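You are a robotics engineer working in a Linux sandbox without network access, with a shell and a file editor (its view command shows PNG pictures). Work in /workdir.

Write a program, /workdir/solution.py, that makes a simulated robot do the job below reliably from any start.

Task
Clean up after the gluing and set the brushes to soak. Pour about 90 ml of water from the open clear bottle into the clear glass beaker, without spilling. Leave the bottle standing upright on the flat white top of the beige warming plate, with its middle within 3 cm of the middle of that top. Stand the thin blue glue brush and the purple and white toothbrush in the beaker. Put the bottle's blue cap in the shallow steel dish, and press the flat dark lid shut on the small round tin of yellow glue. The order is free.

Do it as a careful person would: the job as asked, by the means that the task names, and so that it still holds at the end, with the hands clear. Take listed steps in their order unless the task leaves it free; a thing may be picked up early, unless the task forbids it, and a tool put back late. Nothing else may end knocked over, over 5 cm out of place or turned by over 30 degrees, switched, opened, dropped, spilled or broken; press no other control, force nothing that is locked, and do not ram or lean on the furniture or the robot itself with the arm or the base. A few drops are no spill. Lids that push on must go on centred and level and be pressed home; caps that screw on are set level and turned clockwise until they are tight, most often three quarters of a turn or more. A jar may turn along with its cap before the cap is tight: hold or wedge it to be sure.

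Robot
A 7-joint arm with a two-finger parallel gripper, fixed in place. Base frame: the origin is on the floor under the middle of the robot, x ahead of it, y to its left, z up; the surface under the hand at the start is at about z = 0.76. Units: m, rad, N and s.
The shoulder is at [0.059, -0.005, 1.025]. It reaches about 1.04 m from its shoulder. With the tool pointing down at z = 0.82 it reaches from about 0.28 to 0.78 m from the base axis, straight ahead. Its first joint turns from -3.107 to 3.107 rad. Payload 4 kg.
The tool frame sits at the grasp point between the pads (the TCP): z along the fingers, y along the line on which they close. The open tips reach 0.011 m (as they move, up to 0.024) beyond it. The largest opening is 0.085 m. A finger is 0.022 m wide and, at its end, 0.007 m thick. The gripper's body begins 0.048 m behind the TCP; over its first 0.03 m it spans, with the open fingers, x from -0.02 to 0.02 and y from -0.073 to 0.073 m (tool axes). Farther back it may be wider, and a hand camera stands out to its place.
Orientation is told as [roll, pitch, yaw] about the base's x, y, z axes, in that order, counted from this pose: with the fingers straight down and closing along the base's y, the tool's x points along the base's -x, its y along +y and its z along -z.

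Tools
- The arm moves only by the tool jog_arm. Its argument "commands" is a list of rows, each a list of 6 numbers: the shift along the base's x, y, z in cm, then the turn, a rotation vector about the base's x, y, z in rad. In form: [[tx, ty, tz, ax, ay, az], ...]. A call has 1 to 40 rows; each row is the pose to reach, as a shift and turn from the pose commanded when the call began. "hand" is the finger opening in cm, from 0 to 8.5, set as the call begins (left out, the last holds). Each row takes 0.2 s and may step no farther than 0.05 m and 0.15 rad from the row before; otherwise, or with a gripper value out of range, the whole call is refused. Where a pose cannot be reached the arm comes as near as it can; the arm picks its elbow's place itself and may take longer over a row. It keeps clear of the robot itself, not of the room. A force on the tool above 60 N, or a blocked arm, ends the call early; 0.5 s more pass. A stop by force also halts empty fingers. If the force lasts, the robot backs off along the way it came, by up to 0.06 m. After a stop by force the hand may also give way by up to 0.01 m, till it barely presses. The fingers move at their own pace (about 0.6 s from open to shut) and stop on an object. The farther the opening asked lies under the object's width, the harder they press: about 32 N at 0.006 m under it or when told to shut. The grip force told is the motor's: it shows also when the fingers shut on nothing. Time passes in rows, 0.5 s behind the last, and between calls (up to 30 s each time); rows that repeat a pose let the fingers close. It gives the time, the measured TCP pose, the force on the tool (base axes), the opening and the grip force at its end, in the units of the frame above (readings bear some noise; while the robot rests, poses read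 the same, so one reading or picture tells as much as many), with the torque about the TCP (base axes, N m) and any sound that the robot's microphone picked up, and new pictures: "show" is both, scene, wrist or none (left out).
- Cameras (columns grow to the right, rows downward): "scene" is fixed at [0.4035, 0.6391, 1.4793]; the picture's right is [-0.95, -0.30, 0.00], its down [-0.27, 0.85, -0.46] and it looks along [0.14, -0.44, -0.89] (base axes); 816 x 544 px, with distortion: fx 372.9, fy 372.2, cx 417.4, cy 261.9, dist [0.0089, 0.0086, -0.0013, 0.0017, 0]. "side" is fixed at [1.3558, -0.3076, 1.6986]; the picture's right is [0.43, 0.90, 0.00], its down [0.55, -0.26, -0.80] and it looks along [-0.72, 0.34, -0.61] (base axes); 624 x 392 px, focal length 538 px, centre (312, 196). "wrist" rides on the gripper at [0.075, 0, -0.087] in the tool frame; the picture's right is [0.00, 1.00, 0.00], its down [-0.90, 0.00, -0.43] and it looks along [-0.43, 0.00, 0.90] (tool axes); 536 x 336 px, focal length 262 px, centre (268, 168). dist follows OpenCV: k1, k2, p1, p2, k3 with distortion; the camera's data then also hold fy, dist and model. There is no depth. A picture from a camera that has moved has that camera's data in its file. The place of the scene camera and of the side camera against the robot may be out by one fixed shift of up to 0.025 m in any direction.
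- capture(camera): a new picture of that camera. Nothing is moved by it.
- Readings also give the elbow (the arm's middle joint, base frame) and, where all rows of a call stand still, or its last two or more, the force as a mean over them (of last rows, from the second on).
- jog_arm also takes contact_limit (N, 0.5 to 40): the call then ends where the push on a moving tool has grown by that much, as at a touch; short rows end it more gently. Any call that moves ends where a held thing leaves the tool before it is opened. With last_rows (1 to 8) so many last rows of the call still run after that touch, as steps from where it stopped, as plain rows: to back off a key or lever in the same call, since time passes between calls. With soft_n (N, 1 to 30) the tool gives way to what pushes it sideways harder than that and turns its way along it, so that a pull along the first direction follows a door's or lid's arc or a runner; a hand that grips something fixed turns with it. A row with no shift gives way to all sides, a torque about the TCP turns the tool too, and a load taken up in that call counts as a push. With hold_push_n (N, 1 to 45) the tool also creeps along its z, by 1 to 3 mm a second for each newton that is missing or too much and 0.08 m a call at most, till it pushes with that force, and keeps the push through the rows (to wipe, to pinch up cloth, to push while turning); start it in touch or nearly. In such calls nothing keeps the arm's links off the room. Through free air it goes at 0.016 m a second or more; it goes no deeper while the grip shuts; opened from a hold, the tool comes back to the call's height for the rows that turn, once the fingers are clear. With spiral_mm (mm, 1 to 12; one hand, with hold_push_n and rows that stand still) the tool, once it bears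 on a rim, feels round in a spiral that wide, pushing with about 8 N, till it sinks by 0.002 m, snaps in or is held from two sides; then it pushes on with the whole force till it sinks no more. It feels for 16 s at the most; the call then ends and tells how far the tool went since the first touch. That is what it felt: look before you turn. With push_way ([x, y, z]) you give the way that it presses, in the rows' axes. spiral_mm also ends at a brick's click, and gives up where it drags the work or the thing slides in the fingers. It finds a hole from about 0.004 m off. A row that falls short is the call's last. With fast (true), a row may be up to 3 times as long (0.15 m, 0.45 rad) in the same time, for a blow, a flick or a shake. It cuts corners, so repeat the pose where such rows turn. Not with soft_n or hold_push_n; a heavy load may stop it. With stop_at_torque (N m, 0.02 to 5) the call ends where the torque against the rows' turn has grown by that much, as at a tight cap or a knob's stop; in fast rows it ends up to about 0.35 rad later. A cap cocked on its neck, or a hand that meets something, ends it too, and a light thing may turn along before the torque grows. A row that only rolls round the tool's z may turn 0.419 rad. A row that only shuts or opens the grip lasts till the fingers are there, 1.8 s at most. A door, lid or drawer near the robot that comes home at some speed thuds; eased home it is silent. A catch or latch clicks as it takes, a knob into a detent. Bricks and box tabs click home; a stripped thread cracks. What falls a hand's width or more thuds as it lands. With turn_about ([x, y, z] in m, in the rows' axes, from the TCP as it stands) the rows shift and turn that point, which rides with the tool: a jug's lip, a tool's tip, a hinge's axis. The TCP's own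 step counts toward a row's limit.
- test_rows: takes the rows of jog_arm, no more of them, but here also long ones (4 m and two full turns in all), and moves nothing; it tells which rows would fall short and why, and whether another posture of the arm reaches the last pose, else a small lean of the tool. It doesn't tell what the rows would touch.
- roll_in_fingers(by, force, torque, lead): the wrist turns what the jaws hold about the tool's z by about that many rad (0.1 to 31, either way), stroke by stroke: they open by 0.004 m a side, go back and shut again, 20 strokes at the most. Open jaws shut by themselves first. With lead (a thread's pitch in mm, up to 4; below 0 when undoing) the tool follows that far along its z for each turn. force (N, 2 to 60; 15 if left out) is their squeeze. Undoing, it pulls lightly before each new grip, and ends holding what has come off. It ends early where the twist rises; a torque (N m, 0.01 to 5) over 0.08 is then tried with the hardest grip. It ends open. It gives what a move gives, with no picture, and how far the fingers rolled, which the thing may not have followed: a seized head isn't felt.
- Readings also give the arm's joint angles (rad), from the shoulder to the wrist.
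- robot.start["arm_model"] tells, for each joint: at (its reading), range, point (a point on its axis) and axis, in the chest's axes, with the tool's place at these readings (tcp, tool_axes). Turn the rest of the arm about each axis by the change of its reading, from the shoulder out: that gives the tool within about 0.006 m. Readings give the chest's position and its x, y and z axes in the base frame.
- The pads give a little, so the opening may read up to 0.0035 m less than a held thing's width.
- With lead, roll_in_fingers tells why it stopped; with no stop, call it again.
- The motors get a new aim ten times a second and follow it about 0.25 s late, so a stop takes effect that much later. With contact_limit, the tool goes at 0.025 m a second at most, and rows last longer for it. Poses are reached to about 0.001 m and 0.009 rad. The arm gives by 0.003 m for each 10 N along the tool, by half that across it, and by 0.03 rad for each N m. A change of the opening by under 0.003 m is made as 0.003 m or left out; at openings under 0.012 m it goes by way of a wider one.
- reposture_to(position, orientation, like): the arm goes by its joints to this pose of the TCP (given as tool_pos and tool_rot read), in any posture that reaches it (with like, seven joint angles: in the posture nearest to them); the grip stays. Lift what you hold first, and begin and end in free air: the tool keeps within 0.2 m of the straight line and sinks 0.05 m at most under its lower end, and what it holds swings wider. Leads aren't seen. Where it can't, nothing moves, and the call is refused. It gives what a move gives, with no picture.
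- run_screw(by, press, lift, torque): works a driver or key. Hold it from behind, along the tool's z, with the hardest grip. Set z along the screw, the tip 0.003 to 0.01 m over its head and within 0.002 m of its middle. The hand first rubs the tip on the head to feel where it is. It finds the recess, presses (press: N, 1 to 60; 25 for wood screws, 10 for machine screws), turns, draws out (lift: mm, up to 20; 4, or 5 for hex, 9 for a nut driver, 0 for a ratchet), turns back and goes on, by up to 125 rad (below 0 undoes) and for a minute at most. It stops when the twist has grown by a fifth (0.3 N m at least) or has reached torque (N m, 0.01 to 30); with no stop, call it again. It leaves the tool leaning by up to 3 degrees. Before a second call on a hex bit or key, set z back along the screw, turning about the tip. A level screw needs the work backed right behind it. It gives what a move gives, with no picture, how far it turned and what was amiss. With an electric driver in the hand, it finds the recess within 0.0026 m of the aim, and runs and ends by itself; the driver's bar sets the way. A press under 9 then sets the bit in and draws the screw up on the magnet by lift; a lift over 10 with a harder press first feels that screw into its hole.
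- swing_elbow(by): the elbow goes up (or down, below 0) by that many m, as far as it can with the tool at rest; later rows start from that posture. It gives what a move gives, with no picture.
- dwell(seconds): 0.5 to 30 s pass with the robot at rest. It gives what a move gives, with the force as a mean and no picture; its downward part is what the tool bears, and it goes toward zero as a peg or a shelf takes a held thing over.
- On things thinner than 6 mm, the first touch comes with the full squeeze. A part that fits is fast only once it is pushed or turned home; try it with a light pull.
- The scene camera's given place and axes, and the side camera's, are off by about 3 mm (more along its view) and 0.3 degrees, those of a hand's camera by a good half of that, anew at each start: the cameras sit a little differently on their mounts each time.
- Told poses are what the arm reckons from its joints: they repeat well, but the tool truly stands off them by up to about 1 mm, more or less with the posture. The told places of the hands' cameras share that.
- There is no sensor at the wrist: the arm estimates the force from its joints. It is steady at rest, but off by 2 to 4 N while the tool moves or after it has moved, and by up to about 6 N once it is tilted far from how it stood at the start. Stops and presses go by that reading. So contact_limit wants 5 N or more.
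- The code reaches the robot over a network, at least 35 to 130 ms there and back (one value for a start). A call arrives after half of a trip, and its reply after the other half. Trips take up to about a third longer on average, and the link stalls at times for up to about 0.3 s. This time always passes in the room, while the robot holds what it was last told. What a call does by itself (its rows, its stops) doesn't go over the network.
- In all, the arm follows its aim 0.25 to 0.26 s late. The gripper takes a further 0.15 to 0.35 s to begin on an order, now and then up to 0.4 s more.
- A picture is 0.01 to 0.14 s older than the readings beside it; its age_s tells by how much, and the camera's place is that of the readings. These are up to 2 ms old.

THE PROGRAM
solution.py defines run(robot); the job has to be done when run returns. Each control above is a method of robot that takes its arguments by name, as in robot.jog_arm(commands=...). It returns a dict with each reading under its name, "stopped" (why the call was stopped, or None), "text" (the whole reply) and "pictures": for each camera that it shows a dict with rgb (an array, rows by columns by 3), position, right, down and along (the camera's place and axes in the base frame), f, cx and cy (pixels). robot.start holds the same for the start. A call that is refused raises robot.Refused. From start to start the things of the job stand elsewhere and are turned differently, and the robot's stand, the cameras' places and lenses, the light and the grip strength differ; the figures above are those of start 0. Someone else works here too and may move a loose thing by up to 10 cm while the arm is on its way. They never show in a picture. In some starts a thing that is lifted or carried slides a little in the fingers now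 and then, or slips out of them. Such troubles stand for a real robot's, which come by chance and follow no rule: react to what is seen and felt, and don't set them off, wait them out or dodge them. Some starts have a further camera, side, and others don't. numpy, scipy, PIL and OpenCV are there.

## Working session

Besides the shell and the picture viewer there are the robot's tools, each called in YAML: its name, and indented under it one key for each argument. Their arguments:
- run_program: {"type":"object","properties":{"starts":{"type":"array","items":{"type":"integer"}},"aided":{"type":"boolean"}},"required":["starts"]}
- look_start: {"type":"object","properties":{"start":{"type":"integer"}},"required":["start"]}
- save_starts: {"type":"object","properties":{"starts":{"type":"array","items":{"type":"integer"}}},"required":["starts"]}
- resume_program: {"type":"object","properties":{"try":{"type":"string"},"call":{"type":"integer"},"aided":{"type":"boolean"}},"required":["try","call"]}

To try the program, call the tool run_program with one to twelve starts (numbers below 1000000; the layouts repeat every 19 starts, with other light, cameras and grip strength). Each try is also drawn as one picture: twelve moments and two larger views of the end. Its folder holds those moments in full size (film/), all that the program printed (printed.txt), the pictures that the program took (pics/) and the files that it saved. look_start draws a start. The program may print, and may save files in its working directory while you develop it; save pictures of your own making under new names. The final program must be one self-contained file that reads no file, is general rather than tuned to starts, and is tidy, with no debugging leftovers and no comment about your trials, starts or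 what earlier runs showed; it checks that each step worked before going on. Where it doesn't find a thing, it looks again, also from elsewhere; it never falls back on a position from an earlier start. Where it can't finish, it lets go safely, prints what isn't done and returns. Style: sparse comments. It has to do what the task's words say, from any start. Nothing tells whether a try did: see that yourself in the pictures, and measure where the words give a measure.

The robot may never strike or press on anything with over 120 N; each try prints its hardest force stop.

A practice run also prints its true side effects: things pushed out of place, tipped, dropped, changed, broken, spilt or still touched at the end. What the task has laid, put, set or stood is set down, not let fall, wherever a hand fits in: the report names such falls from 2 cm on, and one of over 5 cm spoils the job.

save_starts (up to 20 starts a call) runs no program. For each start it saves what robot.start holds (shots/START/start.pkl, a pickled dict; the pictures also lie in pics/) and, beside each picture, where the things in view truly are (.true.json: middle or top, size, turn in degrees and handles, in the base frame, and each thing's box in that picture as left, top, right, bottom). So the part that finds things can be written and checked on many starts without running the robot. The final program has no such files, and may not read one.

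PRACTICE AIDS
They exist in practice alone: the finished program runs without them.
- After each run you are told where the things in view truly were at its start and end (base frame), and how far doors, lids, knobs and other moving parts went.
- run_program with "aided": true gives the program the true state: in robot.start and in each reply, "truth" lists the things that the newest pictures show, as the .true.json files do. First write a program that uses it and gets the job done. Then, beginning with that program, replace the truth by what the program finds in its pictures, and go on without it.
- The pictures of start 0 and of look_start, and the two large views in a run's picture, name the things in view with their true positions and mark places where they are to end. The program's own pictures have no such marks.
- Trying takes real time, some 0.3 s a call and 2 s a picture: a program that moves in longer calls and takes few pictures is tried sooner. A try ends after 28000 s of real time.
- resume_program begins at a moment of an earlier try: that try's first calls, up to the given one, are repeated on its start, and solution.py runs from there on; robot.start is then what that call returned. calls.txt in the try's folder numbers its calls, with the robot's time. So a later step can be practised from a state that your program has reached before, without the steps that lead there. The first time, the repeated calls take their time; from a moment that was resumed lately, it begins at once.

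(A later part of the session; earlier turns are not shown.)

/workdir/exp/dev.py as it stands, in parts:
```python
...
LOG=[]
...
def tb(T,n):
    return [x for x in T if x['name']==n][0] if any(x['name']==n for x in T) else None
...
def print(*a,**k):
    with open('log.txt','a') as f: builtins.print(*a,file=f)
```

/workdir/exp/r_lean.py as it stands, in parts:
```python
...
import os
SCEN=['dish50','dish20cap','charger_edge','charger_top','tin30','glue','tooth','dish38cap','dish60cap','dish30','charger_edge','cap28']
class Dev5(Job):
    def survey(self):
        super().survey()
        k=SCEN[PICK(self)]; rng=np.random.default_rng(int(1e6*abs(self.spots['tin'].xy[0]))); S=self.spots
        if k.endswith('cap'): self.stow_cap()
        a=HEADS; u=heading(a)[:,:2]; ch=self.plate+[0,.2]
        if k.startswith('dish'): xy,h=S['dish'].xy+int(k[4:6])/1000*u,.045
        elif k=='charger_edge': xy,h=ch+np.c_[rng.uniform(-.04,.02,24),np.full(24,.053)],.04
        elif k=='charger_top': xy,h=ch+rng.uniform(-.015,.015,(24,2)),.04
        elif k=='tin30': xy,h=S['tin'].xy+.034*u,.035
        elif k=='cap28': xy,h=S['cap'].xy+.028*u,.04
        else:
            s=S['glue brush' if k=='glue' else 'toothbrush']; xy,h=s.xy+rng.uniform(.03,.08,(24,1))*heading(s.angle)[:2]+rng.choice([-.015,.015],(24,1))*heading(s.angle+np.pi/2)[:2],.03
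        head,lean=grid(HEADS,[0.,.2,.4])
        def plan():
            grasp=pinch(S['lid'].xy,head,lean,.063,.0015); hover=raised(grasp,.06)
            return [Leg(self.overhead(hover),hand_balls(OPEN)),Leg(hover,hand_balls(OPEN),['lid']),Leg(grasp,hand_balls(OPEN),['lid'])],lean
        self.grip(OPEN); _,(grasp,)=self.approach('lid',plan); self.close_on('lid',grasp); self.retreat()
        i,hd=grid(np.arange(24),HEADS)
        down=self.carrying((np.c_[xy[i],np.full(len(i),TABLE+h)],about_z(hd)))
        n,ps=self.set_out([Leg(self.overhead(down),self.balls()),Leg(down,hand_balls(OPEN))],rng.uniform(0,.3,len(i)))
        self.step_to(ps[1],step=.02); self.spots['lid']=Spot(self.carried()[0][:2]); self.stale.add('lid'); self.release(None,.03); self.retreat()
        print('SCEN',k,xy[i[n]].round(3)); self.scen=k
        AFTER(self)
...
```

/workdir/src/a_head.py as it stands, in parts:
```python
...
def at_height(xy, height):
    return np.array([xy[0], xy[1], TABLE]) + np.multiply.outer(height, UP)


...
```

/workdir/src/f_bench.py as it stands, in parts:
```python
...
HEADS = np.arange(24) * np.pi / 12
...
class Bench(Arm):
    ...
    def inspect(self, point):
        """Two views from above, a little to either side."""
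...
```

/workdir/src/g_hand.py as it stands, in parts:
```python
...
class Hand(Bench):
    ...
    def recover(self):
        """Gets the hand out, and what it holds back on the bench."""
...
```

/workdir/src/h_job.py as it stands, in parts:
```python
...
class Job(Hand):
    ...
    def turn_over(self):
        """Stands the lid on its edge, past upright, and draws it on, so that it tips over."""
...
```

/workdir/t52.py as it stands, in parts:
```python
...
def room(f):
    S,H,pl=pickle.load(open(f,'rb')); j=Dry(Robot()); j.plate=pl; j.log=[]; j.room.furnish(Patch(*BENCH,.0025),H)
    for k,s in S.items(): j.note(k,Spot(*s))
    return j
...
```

```bash
cd /workdir && cat b.sh build.sh && python3 - <<'E'
s=open('exp/r_lean.py').read()
s=s.replace("SCEN=['dish50','dish20cap','charger_edge','charger_top','tin30','glue','tooth','dish38cap','dish60cap','dish30','charger_edge','cap28']","SCEN=['flipcap','flipcap','flipcap','charger_top','flipcap','flipcap','tooth','flipcap','dish60cap','dish45cap','flipcap','cap28']")
s=s.replace("        a=HEADS; u=","""        if k=='flipcap':
            for lee in (0,.003,.006):
                self.room.leeway=lee
                try: self.turn_over(); break
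                except NoWay: self.recover()
            self.inspect(at_height(self.spots['lid'].xy,0)); print('SCEN flip',[tb(l['truth'] or [],'glue tin lid') for l in LOG[-1:]]); return
        a=HEADS; u=""")
open('exp/r_lean.py','w').write(s)
E
./b.sh exp/r_lean.py
```

```text
#!/bin/bash
cd /workdir; ./build.sh src/[a-z]_*.py exp/dev.py exp/e8.py "$@"
#!/bin/bash
cd /workdir; cat "$@" > solution.py; python3 -m py_compile solution.py && echo built
built
```

run_program:
  starts: [76038,76039,76040,76041,76042,76045,76046,76047,76048]
  aided: true

```text
start 76038: the program ran to its end; ended at 355 s after 248 calls; force stops 0; side effects: none; picture: runs/038_start76038/film.png
truly, at the start (base frame, m): rinse bottle middle [0.366, 0.1, 0.828], turned -100.0 degrees; lab beaker middle [0.312, 0.324, 0.807], turned 52.0 degrees; warming plate top [0.547, -0.03, 0.834], turned -90.0 degrees; glue brush middle [0.318, 0.451, 0.766], turned 47.0 degrees; toothbrush middle [0.334, 0.576, 0.765], turned -9.0 degrees; cap middle [0.48, 0.52, 0.773], turned -90.0 degrees; screw dish middle [0.435, 0.4, 0.774], turned -90.0 degrees; tin of ultraviolet glue middle [0.768, 0.264, 0.77], turned -113.0 degrees; warming plate plug middle [0.268, 0.0, 0.865], turned 90.0 degrees; warming plate middle [0.547, -0.03, 0.797], turned 90.0 degrees; warming plate cord middle [0.358, -0.019, 0.774]; warming plate dial middle [0.62, -0.008, 0.791], turned to -90.0 degrees (shut -90.0, open 90.0); cell charger plug middle [0.268, 0.2, 0.865], turned 90.0 degrees; cell charger middle [0.547, 0.17, 0.774], turned 90.0 degrees; cell charger cord middle [0.353, 0.182, 0.775]; ultraviolet lamp box plug middle [0.268, -0.27, 0.865], turned 90.0 degrees
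truly, at the end (base frame, m): rinse bottle middle [0.366, 0.1, 0.828], turned -100.0 degrees; lab beaker middle [0.312, 0.324, 0.807], turned 52.0 degrees; warming plate top [0.547, -0.03, 0.834], turned -90.0 degrees; glue brush middle [0.318, 0.451, 0.766], turned 47.0 degrees; toothbrush middle [0.334, 0.576, 0.765], turned -9.0 degrees; cap middle [0.435, 0.399, 0.782], turned 30.0 degrees; screw dish middle [0.435, 0.4, 0.774], turned -90.0 degrees; tin of ultraviolet glue middle [0.773, 0.261, 0.77], turned -114.0 degrees; tool pot middle [0.605, 0.288, 0.809], turned -90.0 degrees; cell charger key middle [0.598, 0.203, 0.786], slid to -0.0 (shut 0.0, open 0.002); alcohol dish middle [0.61, 0.48, 0.844], slid to -0.0 (shut 0.0, open 0.007); glue tin lid middle [0.773, 0.261, 0.777], turned -114.0 degrees; cell charger middle [0.547, 0.17, 0.774], turned 90.0 degrees; alcohol dispenser middle [0.61, 0.48, 0.797], turned -90.0 degrees; warming plate dial middle [0.62, -0.008, 0.791], turned to -90.0 degrees (shut -90.0, open 90.0); warming plate middle [0.547, -0.03, 0.797], turned 90.0 degrees
truly, parts that move: warming plate dial turns from -90 (shut) to 90 (open) degrees: -90 at the start, -90 to -90 on the way, -90 at the end; cell charger key slides from 0 (shut) to 2 (open) mm: -0 at the start, -0 to -0 on the way, -0 at the end; ultraviolet box lid turns from 0 (shut) to 100 (open) degrees: -0 at the start, -0 to -0 on the way, -0 at the end; screen cleaner spray trigger turns from 0 (shut) to 20 (open) degrees: -0 at the start, -0 to -0 on the way, -0 at the end; alcohol dish slides from 0 (shut) to 7 (open) mm: -0 at the start, -0 to -0 on the way, -0 at the end; warming plate key slides from 0 (shut) to 2 (open) mm: -0 at the start, -0 to -0 on the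 way, -0 at the end; ultraviolet lamp box key slides from 0 (shut) to 2 (open) mm: -0 at the start, -0 to -0 on the way, -0 at the end
The job is done.

start 76039: the program ran to its end; ended at 363 s after 191 calls; force stops 0; side effects: none; picture: runs/038_start76039/film.png
truly, at the start (base frame, m): rinse bottle middle [0.506, 0.276, 0.828], turned -27.0 degrees; lab beaker middle [0.381, 0.263, 0.807], turned -7.0 degrees; warming plate top [0.647, -0.08, 0.834], turned -90.0 degrees; glue brush middle [0.627, 0.471, 0.766], turned 89.0 degrees; toothbrush middle [0.44, 0.49, 0.765], turned 0.0 degrees; cap middle [0.58, 0.47, 0.773], turned -90.0 degrees; screw dish middle [0.421, 0.395, 0.774], turned -166.0 degrees; tin of ultraviolet glue middle [0.86, 0.18, 0.77], turned 72.0 degrees; cell charger plug middle [0.368, 0.15, 0.865], turned 90.0 degrees; warming plate plug middle [0.368, -0.05, 0.865], turned 90.0 degrees; cell charger cord middle [0.453, 0.131, 0.775]
truly, at the end (base frame, m): rinse bottle middle [0.506, 0.276, 0.828], turned -27.0 degrees; lab beaker middle [0.381, 0.263, 0.807], turned -7.0 degrees; warming plate top [0.647, -0.08, 0.834], turned -90.0 degrees; glue brush middle [0.627, 0.471, 0.766], turned 89.0 degrees; toothbrush middle [0.44, 0.49, 0.765], turned 0.0 degrees; cap middle [0.422, 0.393, 0.782], turned 60.0 degrees; screw dish middle [0.421, 0.395, 0.774], turned -166.0 degrees; tin of ultraviolet glue middle [0.864, 0.175, 0.77], turned 70.0 degrees; tool pot middle [0.705, 0.238, 0.809], turned -90.0 degrees; cell charger key middle [0.698, 0.153, 0.786], slid to -0.0 (shut 0.0, open 0.002); glue tin lid middle [0.864, 0.175, 0.777], turned 176.0 degrees; alcohol dish middle [0.71, 0.43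, 0.844], slid to -0.0 (shut 0.0, open 0.007); cell charger middle [0.647, 0.12, 0.774], turned 90.0 degrees; alcohol dispenser middle [0.71, 0.43, 0.797], turned -90.0 degrees; warming plate key middle [0.714, -0.002, 0.793], slid to -0.0 (shut 0.0, open 0.002); warming plate dial middle [0.72, -0.058, 0.791], turned to -90.0 degrees (shut -90.0, open 90.0)
truly, parts that move: cell charger key slides from 0 (shut) to 2 (open) mm: -0 at the start, -0 to -0 on the way, -0 at the end; ultraviolet box lid turns from 0 (shut) to 100 (open) degrees: -0 at the start, -0 to -0 on the way, -0 at the end; ultraviolet lamp box key slides from 0 (shut) to 2 (open) mm: -0 at the start, -0 to -0 on the way, -0 at the end; warming plate dial turns from -90 (shut) to 90 (open) degrees: -90 at the start, -90 to -90 on the way, -90 at the end; alcohol dish slides from 0 (shut) to 7 (open) mm: -0 at the start, -0 to -0 on the way, -0 at the end; warming plate key slides from 0 (shut) to 2 (open) mm: -0 at the start, -0 to -0 on the way, -0 at the end; screen cleaner spray trigger turns from 0 (shut) to 20 (open) degrees: -0 at the start, -0 to -0 on the way, -0 at the end
The job is done.

start 76040: the program ran to its end; ended at 349 s after 196 calls; force stops 0; side effects: none; picture: runs/038_start76040/film.png
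truly, at the start (base frame, m): rinse bottle middle [0.311, 0.159, 0.828], turned 124.0 degrees; lab beaker middle [0.248, 0.3, 0.807], turned 59.0 degrees; warming plate top [0.497, -0.13, 0.834], turned -90.0 degrees; glue brush middle [0.557, 0.433, 0.766], turned 175.0 degrees; toothbrush middle [0.28, 0.426, 0.765], turned -157.0 degrees; cap middle [0.43, 0.42, 0.773], turned -90.0 degrees; screw dish middle [0.385, 0.3, 0.774], turned -90.0 degrees; tin of ultraviolet glue middle [0.725, 0.34, 0.77], turned -3.0 degrees; cell charger plug middle [0.218, 0.1, 0.865], turned 90.0 degrees; cell charger cord middle [0.303, 0.082, 0.775]; glue tin lid middle [0.45, 0.19, 0.764], turned -90.0 degrees; alcohol dish middle [0.56, 0.38, 0.844], slid to -0.0 (shut 0.0, open 0.007); tool pot middle [0.555, 0.188, 0.809], turned -90.0 degrees; warming plate plug middle [0.218, -0.1, 0.865], turned 90.0 degrees; alcohol dispenser middle [0.56, 0.38, 0.797], turned -90.0 degrees; cell charger middle [0.497, 0.07, 0.774], turned 90.0 degrees
truly, at the end (base frame, m): rinse bottle middle [0.311, 0.159, 0.828], turned 124.0 degrees; lab beaker middle [0.248, 0.3, 0.807], turned 59.0 degrees; warming plate top [0.497, -0.13, 0.834], turned -90.0 degrees; glue brush middle [0.557, 0.433, 0.766], turned 175.0 degrees; toothbrush middle [0.28, 0.426, 0.765], turned -157.0 degrees; cap middle [0.385, 0.301, 0.782], turned 150.0 degrees; screw dish middle [0.385, 0.3, 0.774], turned -90.0 degrees; tin of ultraviolet glue middle [0.73, 0.338, 0.77], turned -3.0 degrees; alcohol dish middle [0.56, 0.38, 0.844], slid to -0.0 (shut 0.0, open 0.007); alcohol dispenser middle [0.56, 0.38, 0.797], turned -90.0 degrees; glue tin lid middle [0.73, 0.338, 0.777], turned -163.0 degrees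; tool pot middle [0.555, 0.188, 0.809], turned -90.0 degrees; cell charger key middle [0.548, 0.103, 0.786], slid to -0.0 (shut 0.0, open 0.002); blue back cover middle [0.535, 0.601, 0.761], turned 178.0 degrees; cell charger middle [0.497, 0.07, 0.774], turned 90.0 degrees
truly, parts that move: alcohol dish slides from 0 (shut) to 7 (open) mm: -0 at the start, -0 to -0 on the way, -0 at the end; cell charger key slides from 0 (shut) to 2 (open) mm: -0 at the start, -0 to -0 on the way, -0 at the end; warming plate dial turns from -90 (shut) to 90 (open) degrees: -90 at the start, -90 to -90 on the way, -90 at the end; ultraviolet box lid turns from 0 (shut) to 100 (open) degrees: -0 at the start, -0 to -0 on the way, -0 at the end; screen cleaner spray trigger turns from 0 (shut) to 20 (open) degrees: -0 at the start, -0 to -0 on the way, -0 at the end; warming plate key slides from 0 (shut) to 2 (open) mm: -0 at the start, -0 to -0 on the way, -0 at the end; ultraviolet lamp box key slides from 0 (shut) to 2 (open) mm: -0 at the start, -0 to -0 on the way, -0 at the end
The job is done.

start 76041: the program ran to its end; ended at 239 s after 113 calls; force stops 0; side effects: none; picture: runs/038_start76041/film.png
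truly, at the start (base frame, m): rinse bottle middle [0.4, 0.162, 0.828], turned -140.0 degrees; lab beaker middle [0.269, 0.289, 0.807], turned 74.0 degrees; warming plate top [0.547, -0.13, 0.834], turned -90.0 degrees; glue brush middle [0.543, 0.388, 0.766], turned -85.0 degrees; toothbrush middle [0.34, 0.44, 0.765], turned 0.0 degrees; cap middle [0.48, 0.42, 0.773], turned -90.0 degrees; screw dish middle [0.444, 0.306, 0.774], turned 50.0 degrees; tin of ultraviolet glue middle [0.716, 0.095, 0.77], turned 63.0 degrees; cell charger plug middle [0.268, 0.1, 0.865], turned 90.0 degrees; alcohol dish middle [0.61, 0.38, 0.844], slid to -0.0 (shut 0.0, open 0.007); glue tin lid middle [0.5, 0.19, 0.764], turned -90.0 degrees; cell charger cord middle [0.353, 0.082, 0.775]; tool pot middle [0.605, 0.188, 0.809], turned -90.0 degrees; alcohol dispenser middle [0.61, 0.38, 0.797], turned -90.0 degrees
truly, at the end (base frame, m): rinse bottle middle [0.4, 0.162, 0.828], turned -140.0 degrees; lab beaker middle [0.269, 0.289, 0.807], turned 74.0 degrees; warming plate top [0.547, -0.13, 0.834], turned -90.0 degrees; glue brush middle [0.543, 0.388, 0.766], turned -85.0 degrees; toothbrush middle [0.34, 0.44, 0.765], turned 0.0 degrees; cap middle [0.48, 0.42, 0.773], turned -90.0 degrees; screw dish middle [0.444, 0.306, 0.774], turned 50.0 degrees; tin of ultraviolet glue middle [0.716, 0.091, 0.77], turned 62.0 degrees; tool pot middle [0.605, 0.188, 0.809], turned -90.0 degrees; cell charger key middle [0.598, 0.103, 0.786], slid to -0.0 (shut 0.0, open 0.002); glue tin lid middle [0.716, 0.091, 0.777], turned -150.0 degrees; cell charger middle [0.547, 0.07, 0.774], turned 90.0 degrees; warming plate key middle [0.614, -0.052, 0.793], slid to -0.0 (shut 0.0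, open 0.002); alcohol dish middle [0.61, 0.38, 0.844], slid to -0.0 (shut 0.0, open 0.007); warming plate dial middle [0.62, -0.108, 0.791], turned to -90.0 degrees (shut -90.0, open 90.0); alcohol dispenser middle [0.61, 0.38, 0.797], turned -90.0 degrees
truly, parts that move: alcohol dish slides from 0 (shut) to 7 (open) mm: -0 at the start, -0 to -0 on the way, -0 at the end; cell charger key slides from 0 (shut) to 2 (open) mm: -0 at the start, -0 to -0 on the way, -0 at the end; warming plate dial turns from -90 (shut) to 90 (open) degrees: -90 at the start, -90 to -90 on the way, -90 at the end; ultraviolet box lid turns from 0 (shut) to 100 (open) degrees: -0 at the start, -0 to -0 on the way, -0 at the end; screen cleaner spray trigger turns from 0 (shut) to 20 (open) degrees: -0 at the start, -0 to -0 on the way, -0 at the end; warming plate key slides from 0 (shut) to 2 (open) mm: -0 at the start, -0 to -0 on the way, -0 at the end; ultraviolet lamp box key slides from 0 (shut) to 2 (open) mm: -0 at the start, -0 to -0 on the way, -0 at the end
The job is done.

start 76042: the program ran to its end; ended at 335 s after 175 calls; force stops 0; side effects: none; picture: runs/038_start76042/film.png
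truly, at the start (base frame, m): rinse bottle middle [0.321, 0.047, 0.828], turned -15.0 degrees; lab beaker middle [0.27, 0.392, 0.807], turned -90.0 degrees; warming plate top [0.497, -0.08, 0.834], turned -90.0 degrees; glue brush middle [0.664, 0.204, 0.766], turned -52.0 degrees; toothbrush middle [0.299, 0.495, 0.765], turned 17.0 degrees; cap middle [0.43, 0.47, 0.773], turned -90.0 degrees; screw dish middle [0.329, 0.259, 0.774], turned -54.0 degrees; tin of ultraviolet glue middle [0.721, 0.338, 0.77], turned -163.0 degrees; cell charger plug middle [0.218, 0.15, 0.865], turned 90.0 degrees; alcohol dish middle [0.56, 0.43, 0.844], slid to -0.0 (shut 0.0, open 0.007); glue tin lid middle [0.45, 0.24, 0.764], turned -90.0 degrees; tool pot middle [0.555, 0.238, 0.809], turned -90.0 degrees; cell charger cord middle [0.303, 0.132, 0.775]
truly, at the end (base frame, m): rinse bottle middle [0.321, 0.047, 0.828], turned -15.0 degrees; lab beaker middle [0.27, 0.392, 0.807], turned -90.0 degrees; warming plate top [0.497, -0.08, 0.834], turned -90.0 degrees; glue brush middle [0.664, 0.204, 0.766], turned -52.0 degrees; toothbrush middle [0.299, 0.495, 0.765], turned 17.0 degrees; cap middle [0.329, 0.259, 0.782], turned -30.0 degrees; screw dish middle [0.329, 0.259, 0.774], turned -54.0 degrees; tin of ultraviolet glue middle [0.725, 0.336, 0.77], turned -161.0 degrees; alcohol dish middle [0.56, 0.43, 0.844], slid to -0.0 (shut 0.0, open 0.007); alcohol dispenser middle [0.56, 0.43, 0.797], turned -90.0 degrees; tool pot middle [0.555, 0.238, 0.809], turned -90.0 degrees; glue tin lid middle [0.725, 0.336, 0.777], turned -25.0 degrees; cell charger key middle [0.548, 0.153, 0.786], slid to -0.0 (shut 0.0, open 0.002); cell charger middle [0.497, 0.12, 0.774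], turned 90.0 degrees; warming plate key middle [0.564, -0.002, 0.793], slid to -0.0 (shut 0.0, open 0.002); blue back cover middle [0.535, 0.651, 0.761], turned 178.0 degrees
truly, parts that move: alcohol dish slides from 0 (shut) to 7 (open) mm: -0 at the start, -0 to -0 on the way, -0 at the end; cell charger key slides from 0 (shut) to 2 (open) mm: -0 at the start, -0 to -0 on the way, -0 at the end; warming plate dial turns from -90 (shut) to 90 (open) degrees: -90 at the start, -90 to -90 on the way, -90 at the end; ultraviolet box lid turns from 0 (shut) to 100 (open) degrees: -0 at the start, -0 to -0 on the way, -0 at the end; screen cleaner spray trigger turns from 0 (shut) to 20 (open) degrees: -0 at the start, -0 to -0 on the way, -0 at the end; warming plate key slides from 0 (shut) to 2 (open) mm: -0 at the start, -0 to -0 on the way, -0 at the end; ultraviolet lamp box key slides from 0 (shut) to 2 (open) mm: -0 at the start, -0 to -0 on the way, -0 at the end
The job is done.

start 76045: the program ran to its end; ended at 332 s after 181 calls; force stops 0; side effects: none; picture: runs/038_start76045/film.png
truly, at the start (base frame, m): rinse bottle middle [0.303, -0.398, 0.828], turned -129.0 degrees; lab beaker middle [0.272, -0.188, 0.807], turned -107.0 degrees; warming plate top [0.547, -0.53, 0.834], turned -90.0 degrees; glue brush middle [0.589, -0.134, 0.766], turned -17.0 degrees; toothbrush middle [0.34, 0.04, 0.765], turned 0.0 degrees; cap middle [0.48, 0.02, 0.773], turned -90.0 degrees; screw dish middle [0.435, -0.1, 0.774], turned -90.0 degrees; tin of ultraviolet glue middle [0.771, 0.025, 0.77], turned -119.0 degrees; cell charger plug middle [0.268, -0.3, 0.865], turned 90.0 degrees; warming plate plug middle [0.268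, -0.5, 0.865], turned 90.0 degrees; cell charger cord middle [0.353, -0.318, 0.775]
truly, at the end (base frame, m): rinse bottle middle [0.303, -0.398, 0.828], turned -129.0 degrees; lab beaker middle [0.272, -0.188, 0.807], turned -107.0 degrees; warming plate top [0.547, -0.53, 0.834], turned -90.0 degrees; glue brush middle [0.589, -0.134, 0.766], turned -17.0 degrees; toothbrush middle [0.34, 0.04, 0.765], turned 0.0 degrees; cap middle [0.435, -0.1, 0.782], turned 150.0 degrees; screw dish middle [0.435, -0.1, 0.774], turned -90.0 degrees; tin of ultraviolet glue middle [0.771, 0.021, 0.77], turned -119.0 degrees; alcohol dish middle [0.61, -0.02, 0.844], slid to -0.0 (shut 0.0, open 0.007); glue tin lid middle [0.771, 0.021, 0.777], turned -133.0 degrees; alcohol dispenser middle [0.61, -0.02, 0.797], turned -90.0 degrees; blue back cover middle [0.585, 0.201, 0.761], turned 178.0 degrees; tool pot middle [0.605, -0.212, 0.809], turned -90.0 degrees; black wiping cloth middle [0.395, 0.153, 0.772], its own corners [[0.333, 0.18, 0.764], [0.344, 0.129, 0.782], [0.438, 0.119, 0.791], [0.46, 0.143, 0.76]], 36% lying open
truly, parts that move: alcohol dish slides from 0 (shut) to 7 (open) mm: -0 at the start, -0 to -0 on the way, -0 at the end; cell charger key slides from 0 (shut) to 2 (open) mm: -0 at the start, -0 to -0 on the way, -0 at the end; flex cable end turns from -100 (shut) to 100 (open) degrees: -0 at the start, -0 to -0 on the way, -0 at the end; warming plate key slides from 0 (shut) to 2 (open) mm: -0 at the start, -0 to -0 on the way, -0 at the end; warming plate dial turns from -90 (shut) to 90 (open) degrees: -90 at the start, -90 to -90 on the way, -90 at the end
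The job is done.

start 76046: the program ran to its end; ended at 352 s after 199 calls; force stops 0; side effects: none; picture: runs/038_start76046/film.png
truly, at the start (base frame, m): rinse bottle middle [0.385, -0.215, 0.828], turned -118.0 degrees; lab beaker middle [0.295, 0.12, 0.807], turned -135.0 degrees; warming plate top [0.547, -0.33, 0.834], turned -90.0 degrees; glue brush middle [0.595, 0.1, 0.766], turned 13.0 degrees; toothbrush middle [0.339, 0.266, 0.765], turned -4.0 degrees; cap middle [0.48, 0.22, 0.773], turned -90.0 degrees; screw dish middle [0.435, 0.1, 0.774], turned -90.0 degrees; tin of ultraviolet glue middle [0.815, 0.188, 0.77], turned -60.0 degrees; black wiping cloth middle [0.395, 0.352, 0.772], its own corners [[0.333, 0.38, 0.764], [0.344, 0.329, 0.782], [0.438, 0.319, 0.791], [0.46, 0.343, 0.76]], 36% lying open; teal screwdriver middle [0.399, 0.555, 0.768], turned 13.0 degrees; alcohol dish middle [0.61, 0.18, 0.844], slid to -0.0 (shut 0.0, open 0.007); blue back cover middle [0.585, 0.401, 0.761], turned 178.0 degrees; yellow screwdriver middle [0.493, 0.559, 0.769], turned -164.0 degrees
truly, at the end (base frame, m): rinse bottle middle [0.385, -0.215, 0.828], turned -118.0 degrees; lab beaker middle [0.295, 0.12, 0.807], turned -135.0 degrees; warming plate top [0.547, -0.33, 0.834], turned -90.0 degrees; glue brush middle [0.595, 0.1, 0.766], turned 13.0 degrees; toothbrush middle [0.339, 0.266, 0.765], turned -4.0 degrees; cap middle [0.434, 0.099, 0.782], turned 104.0 degrees; screw dish middle [0.435, 0.1, 0.774], turned -91.0 degrees; tin of ultraviolet glue middle [0.82, 0.186, 0.77], turned -59.0 degrees; alcohol dish middle [0.61, 0.18, 0.844], slid to -0.0 (shut 0.0, open 0.007); alcohol dispenser middle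 [0.61, 0.18, 0.797], turned -90.0 degrees; glue tin lid middle [0.82, 0.186, 0.777], turned 39.0 degrees; tool pot middle [0.605, -0.012, 0.809], turned -90.0 degrees; blue back cover middle [0.585, 0.401, 0.761], turned 178.0 degrees; cell charger key middle [0.598, -0.097, 0.786], slid to -0.0 (shut 0.0, open 0.002)
truly, parts that move: alcohol dish slides from 0 (shut) to 7 (open) mm: -0 at the start, -0 to -0 on the way, -0 at the end; cell charger key slides from 0 (shut) to 2 (open) mm: -0 at the start, -0 to -0 on the way, -0 at the end; warming plate dial turns from -90 (shut) to 90 (open) degrees: -90 at the start, -90 to -90 on the way, -90 at the end; ultraviolet box lid turns from 0 (shut) to 100 (open) degrees: -0 at the start, -0 to -0 on the way, -0 at the end; flex cable end turns from -100 (shut) to 100 (open) degrees: -0 at the start, -0 to -0 on the way, -0 at the end; warming plate key slides from 0 (shut) to 2 (open) mm: -0 at the start, -0 to -0 on the way, -0 at the end; screen cleaner spray trigger turns from 0 (shut) to 20 (open) degrees: -0 at the start, -0 to -0 on the way, -0 at the end; ultraviolet lamp box key slides from 0 (shut) to 2 (open) mm: -0 at the start, -0 to -0 on the way, -0 at the end
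The job is done.

start 76047: the program ran to its end; ended at 284 s after 135 calls; force stops 0; side effects: none; picture: runs/038_start76047/film.png
truly, at the start (base frame, m): rinse bottle middle [0.326, 0.062, 0.828], turned -62.0 degrees; lab beaker middle [0.33, 0.221, 0.807], turned -178.0 degrees; warming plate top [0.597, -0.28, 0.834], turned -90.0 degrees; glue brush middle [0.765, 0.251, 0.766], turned -132.0 degrees; toothbrush middle [0.39, 0.29, 0.765], turned 0.0 degrees; cap middle [0.53, 0.27, 0.773], turned -90.0 degrees; screw dish middle [0.443, 0.049, 0.774], turned 9.0 degrees; tin of ultraviolet glue middle [0.766, -0.011, 0.77], turned 38.0 degrees; black wiping cloth middle [0.445, 0.402, 0.772], its own corners [[0.383, 0.43, 0.764], [0.394, 0.379, 0.782], [0.488, 0.369, 0.791], [0.51, 0.393, 0.76]], 36% lying open; alcohol dish middle [0.66, 0.23, 0.844], slid to -0.0 (shut 0.0, open 0.007); cell charger plug middle [0.318, -0.05, 0.865], turned 90.0 degrees; alcohol dispenser middle [0.66, 0.23, 0.797], turned -90.0 degrees
truly, at the end (base frame, m): rinse bottle middle [0.326, 0.062, 0.828], turned -62.0 degrees; lab beaker middle [0.33, 0.221, 0.807], turned -178.0 degrees; warming plate top [0.597, -0.28, 0.834], turned -90.0 degrees; glue brush middle [0.765, 0.251, 0.766], turned -132.0 degrees; toothbrush middle [0.39, 0.29, 0.765], turned 0.0 degrees; cap middle [0.445, 0.049, 0.782], turned 121.0 degrees; screw dish middle [0.443, 0.049, 0.774], turned 9.0 degrees; tin of ultraviolet glue middle [0.769, -0.014, 0.77], turned 39.0 degrees; tool pot middle [0.655, 0.038, 0.809], turned -90.0 degrees; alcohol dish middle [0.66, 0.23, 0.844], slid to -0.0 (shut 0.0, open 0.007); glue tin lid middle [0.769, -0.014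, 0.777], turned -70.0 degrees; cell charger key middle [0.648, -0.047, 0.786], slid to -0.0 (shut 0.0, open 0.002); alcohol dispenser middle [0.66, 0.23, 0.797], turned -90.0 degrees; cell charger middle [0.597, -0.08, 0.774], turned 90.0 degrees; warming plate key middle [0.664, -0.202, 0.793], slid to -0.0 (shut 0.0, open 0.002); warming plate dial middle [0.67, -0.258, 0.791], turned to -90.0 degrees (shut -90.0, open 90.0)
truly, parts that move: alcohol dish slides from 0 (shut) to 7 (open) mm: -0 at the start, -0 to -0 on the way, -0 at the end; cell charger key slides from 0 (shut) to 2 (open) mm: -0 at the start, -0 to -0 on the way, -0 at the end; ultraviolet box lid turns from 0 (shut) to 100 (open) degrees: -0 at the start, -0 to -0 on the way, -0 at the end; warming plate dial turns from -90 (shut) to 90 (open) degrees: -90 at the start, -90 to -90 on the way, -90 at the end; warming plate key slides from 0 (shut) to 2 (open) mm: -0 at the start, -0 to -0 on the way, -0 at the end; screen cleaner spray trigger turns from 0 (shut) to 20 (open) degrees: -0 at the start, -0 to -0 on the way, -0 at the end; ultraviolet lamp box key slides from 0 (shut) to 2 (open) mm: -0 at the start, -0 to -0 on the way, -0 at the end
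The job is done.

start 76048: the program ran to its end; ended at 344 s after 187 calls; force stops 0; side effects: none; picture: runs/038_start76048/film.png
truly, at the start (base frame, m): rinse bottle middle [0.306, 0.19, 0.828], turned 71.0 degrees; lab beaker middle [0.269, 0.357, 0.807], turned -60.0 degrees; warming plate top [0.547, -0.13, 0.834], turned -90.0 degrees; glue brush middle [0.584, 0.278, 0.766], turned 0.0 degrees; toothbrush middle [0.34, 0.44, 0.765], turned 0.0 degrees; cap middle [0.48, 0.42, 0.773], turned -90.0 degrees; screw dish middle [0.394, 0.312, 0.774], turned -105.0 degrees; tin of ultraviolet glue middle [0.76, 0.137, 0.77], turned -55.0 degrees; cell charger plug middle [0.268, 0.1, 0.865], turned 90.0 degrees
truly, at the end (base frame, m): rinse bottle middle [0.306, 0.19, 0.828], turned 71.0 degrees; lab beaker middle [0.269, 0.357, 0.807], turned -60.0 degrees; warming plate top [0.547, -0.13, 0.834], turned -90.0 degrees; glue brush middle [0.584, 0.278, 0.766], turned 0.0 degrees; toothbrush middle [0.34, 0.44, 0.765], turned 0.0 degrees; cap middle [0.394, 0.311, 0.782], turned 75.0 degrees; screw dish middle [0.394, 0.312, 0.774], turned -105.0 degrees; tin of ultraviolet glue middle [0.764, 0.132, 0.77], turned -55.0 degrees; tool pot middle [0.605, 0.188, 0.809], turned -90.0 degrees; glue tin lid middle [0.764, 0.132, 0.777], turned -114.0 degrees; cell charger key middle [0.598, 0.103, 0.786], slid to -0.0 (shut 0.0, open 0.002); alcohol dish middle [0.61, 0.38, 0.844], slid to -0.0 (shut 0.0, open 0.007); cell charger middle [0.547, 0.07, 0.774], turned 90.0 degrees; alcohol dispenser middle [0.61, 0.38, 0.797], turned -90.0 degrees; warming plate dial middle [0.62, -0.108, 0.791], turned to -90.0 degrees (shut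 -90.0, open 90.0); warming plate middle [0.547, -0.13, 0.797], turned 90.0 degrees
truly, parts that move: alcohol dish slides from 0 (shut) to 7 (open) mm: -0 at the start, -0 to -0 on the way, -0 at the end; cell charger key slides from 0 (shut) to 2 (open) mm: -0 at the start, -0 to -0 on the way, -0 at the end; warming plate dial turns from -90 (shut) to 90 (open) degrees: -90 at the start, -90 to -90 on the way, -90 at the end; ultraviolet box lid turns from 0 (shut) to 100 (open) degrees: -0 at the start, -0 to -0 on the way, -0 at the end; screen cleaner spray trigger turns from 0 (shut) to 20 (open) degrees: -0 at the start, -0 to -0 on the way, -0 at the end; warming plate key slides from 0 (shut) to 2 (open) mm: -0 at the start, -0 to -0 on the way, -0 at the end; ultraviolet lamp box key slides from 0 (shut) to 2 (open) mm: -0 at the start, -0 to -0 on the way, -0 at the end
The job is done.
```

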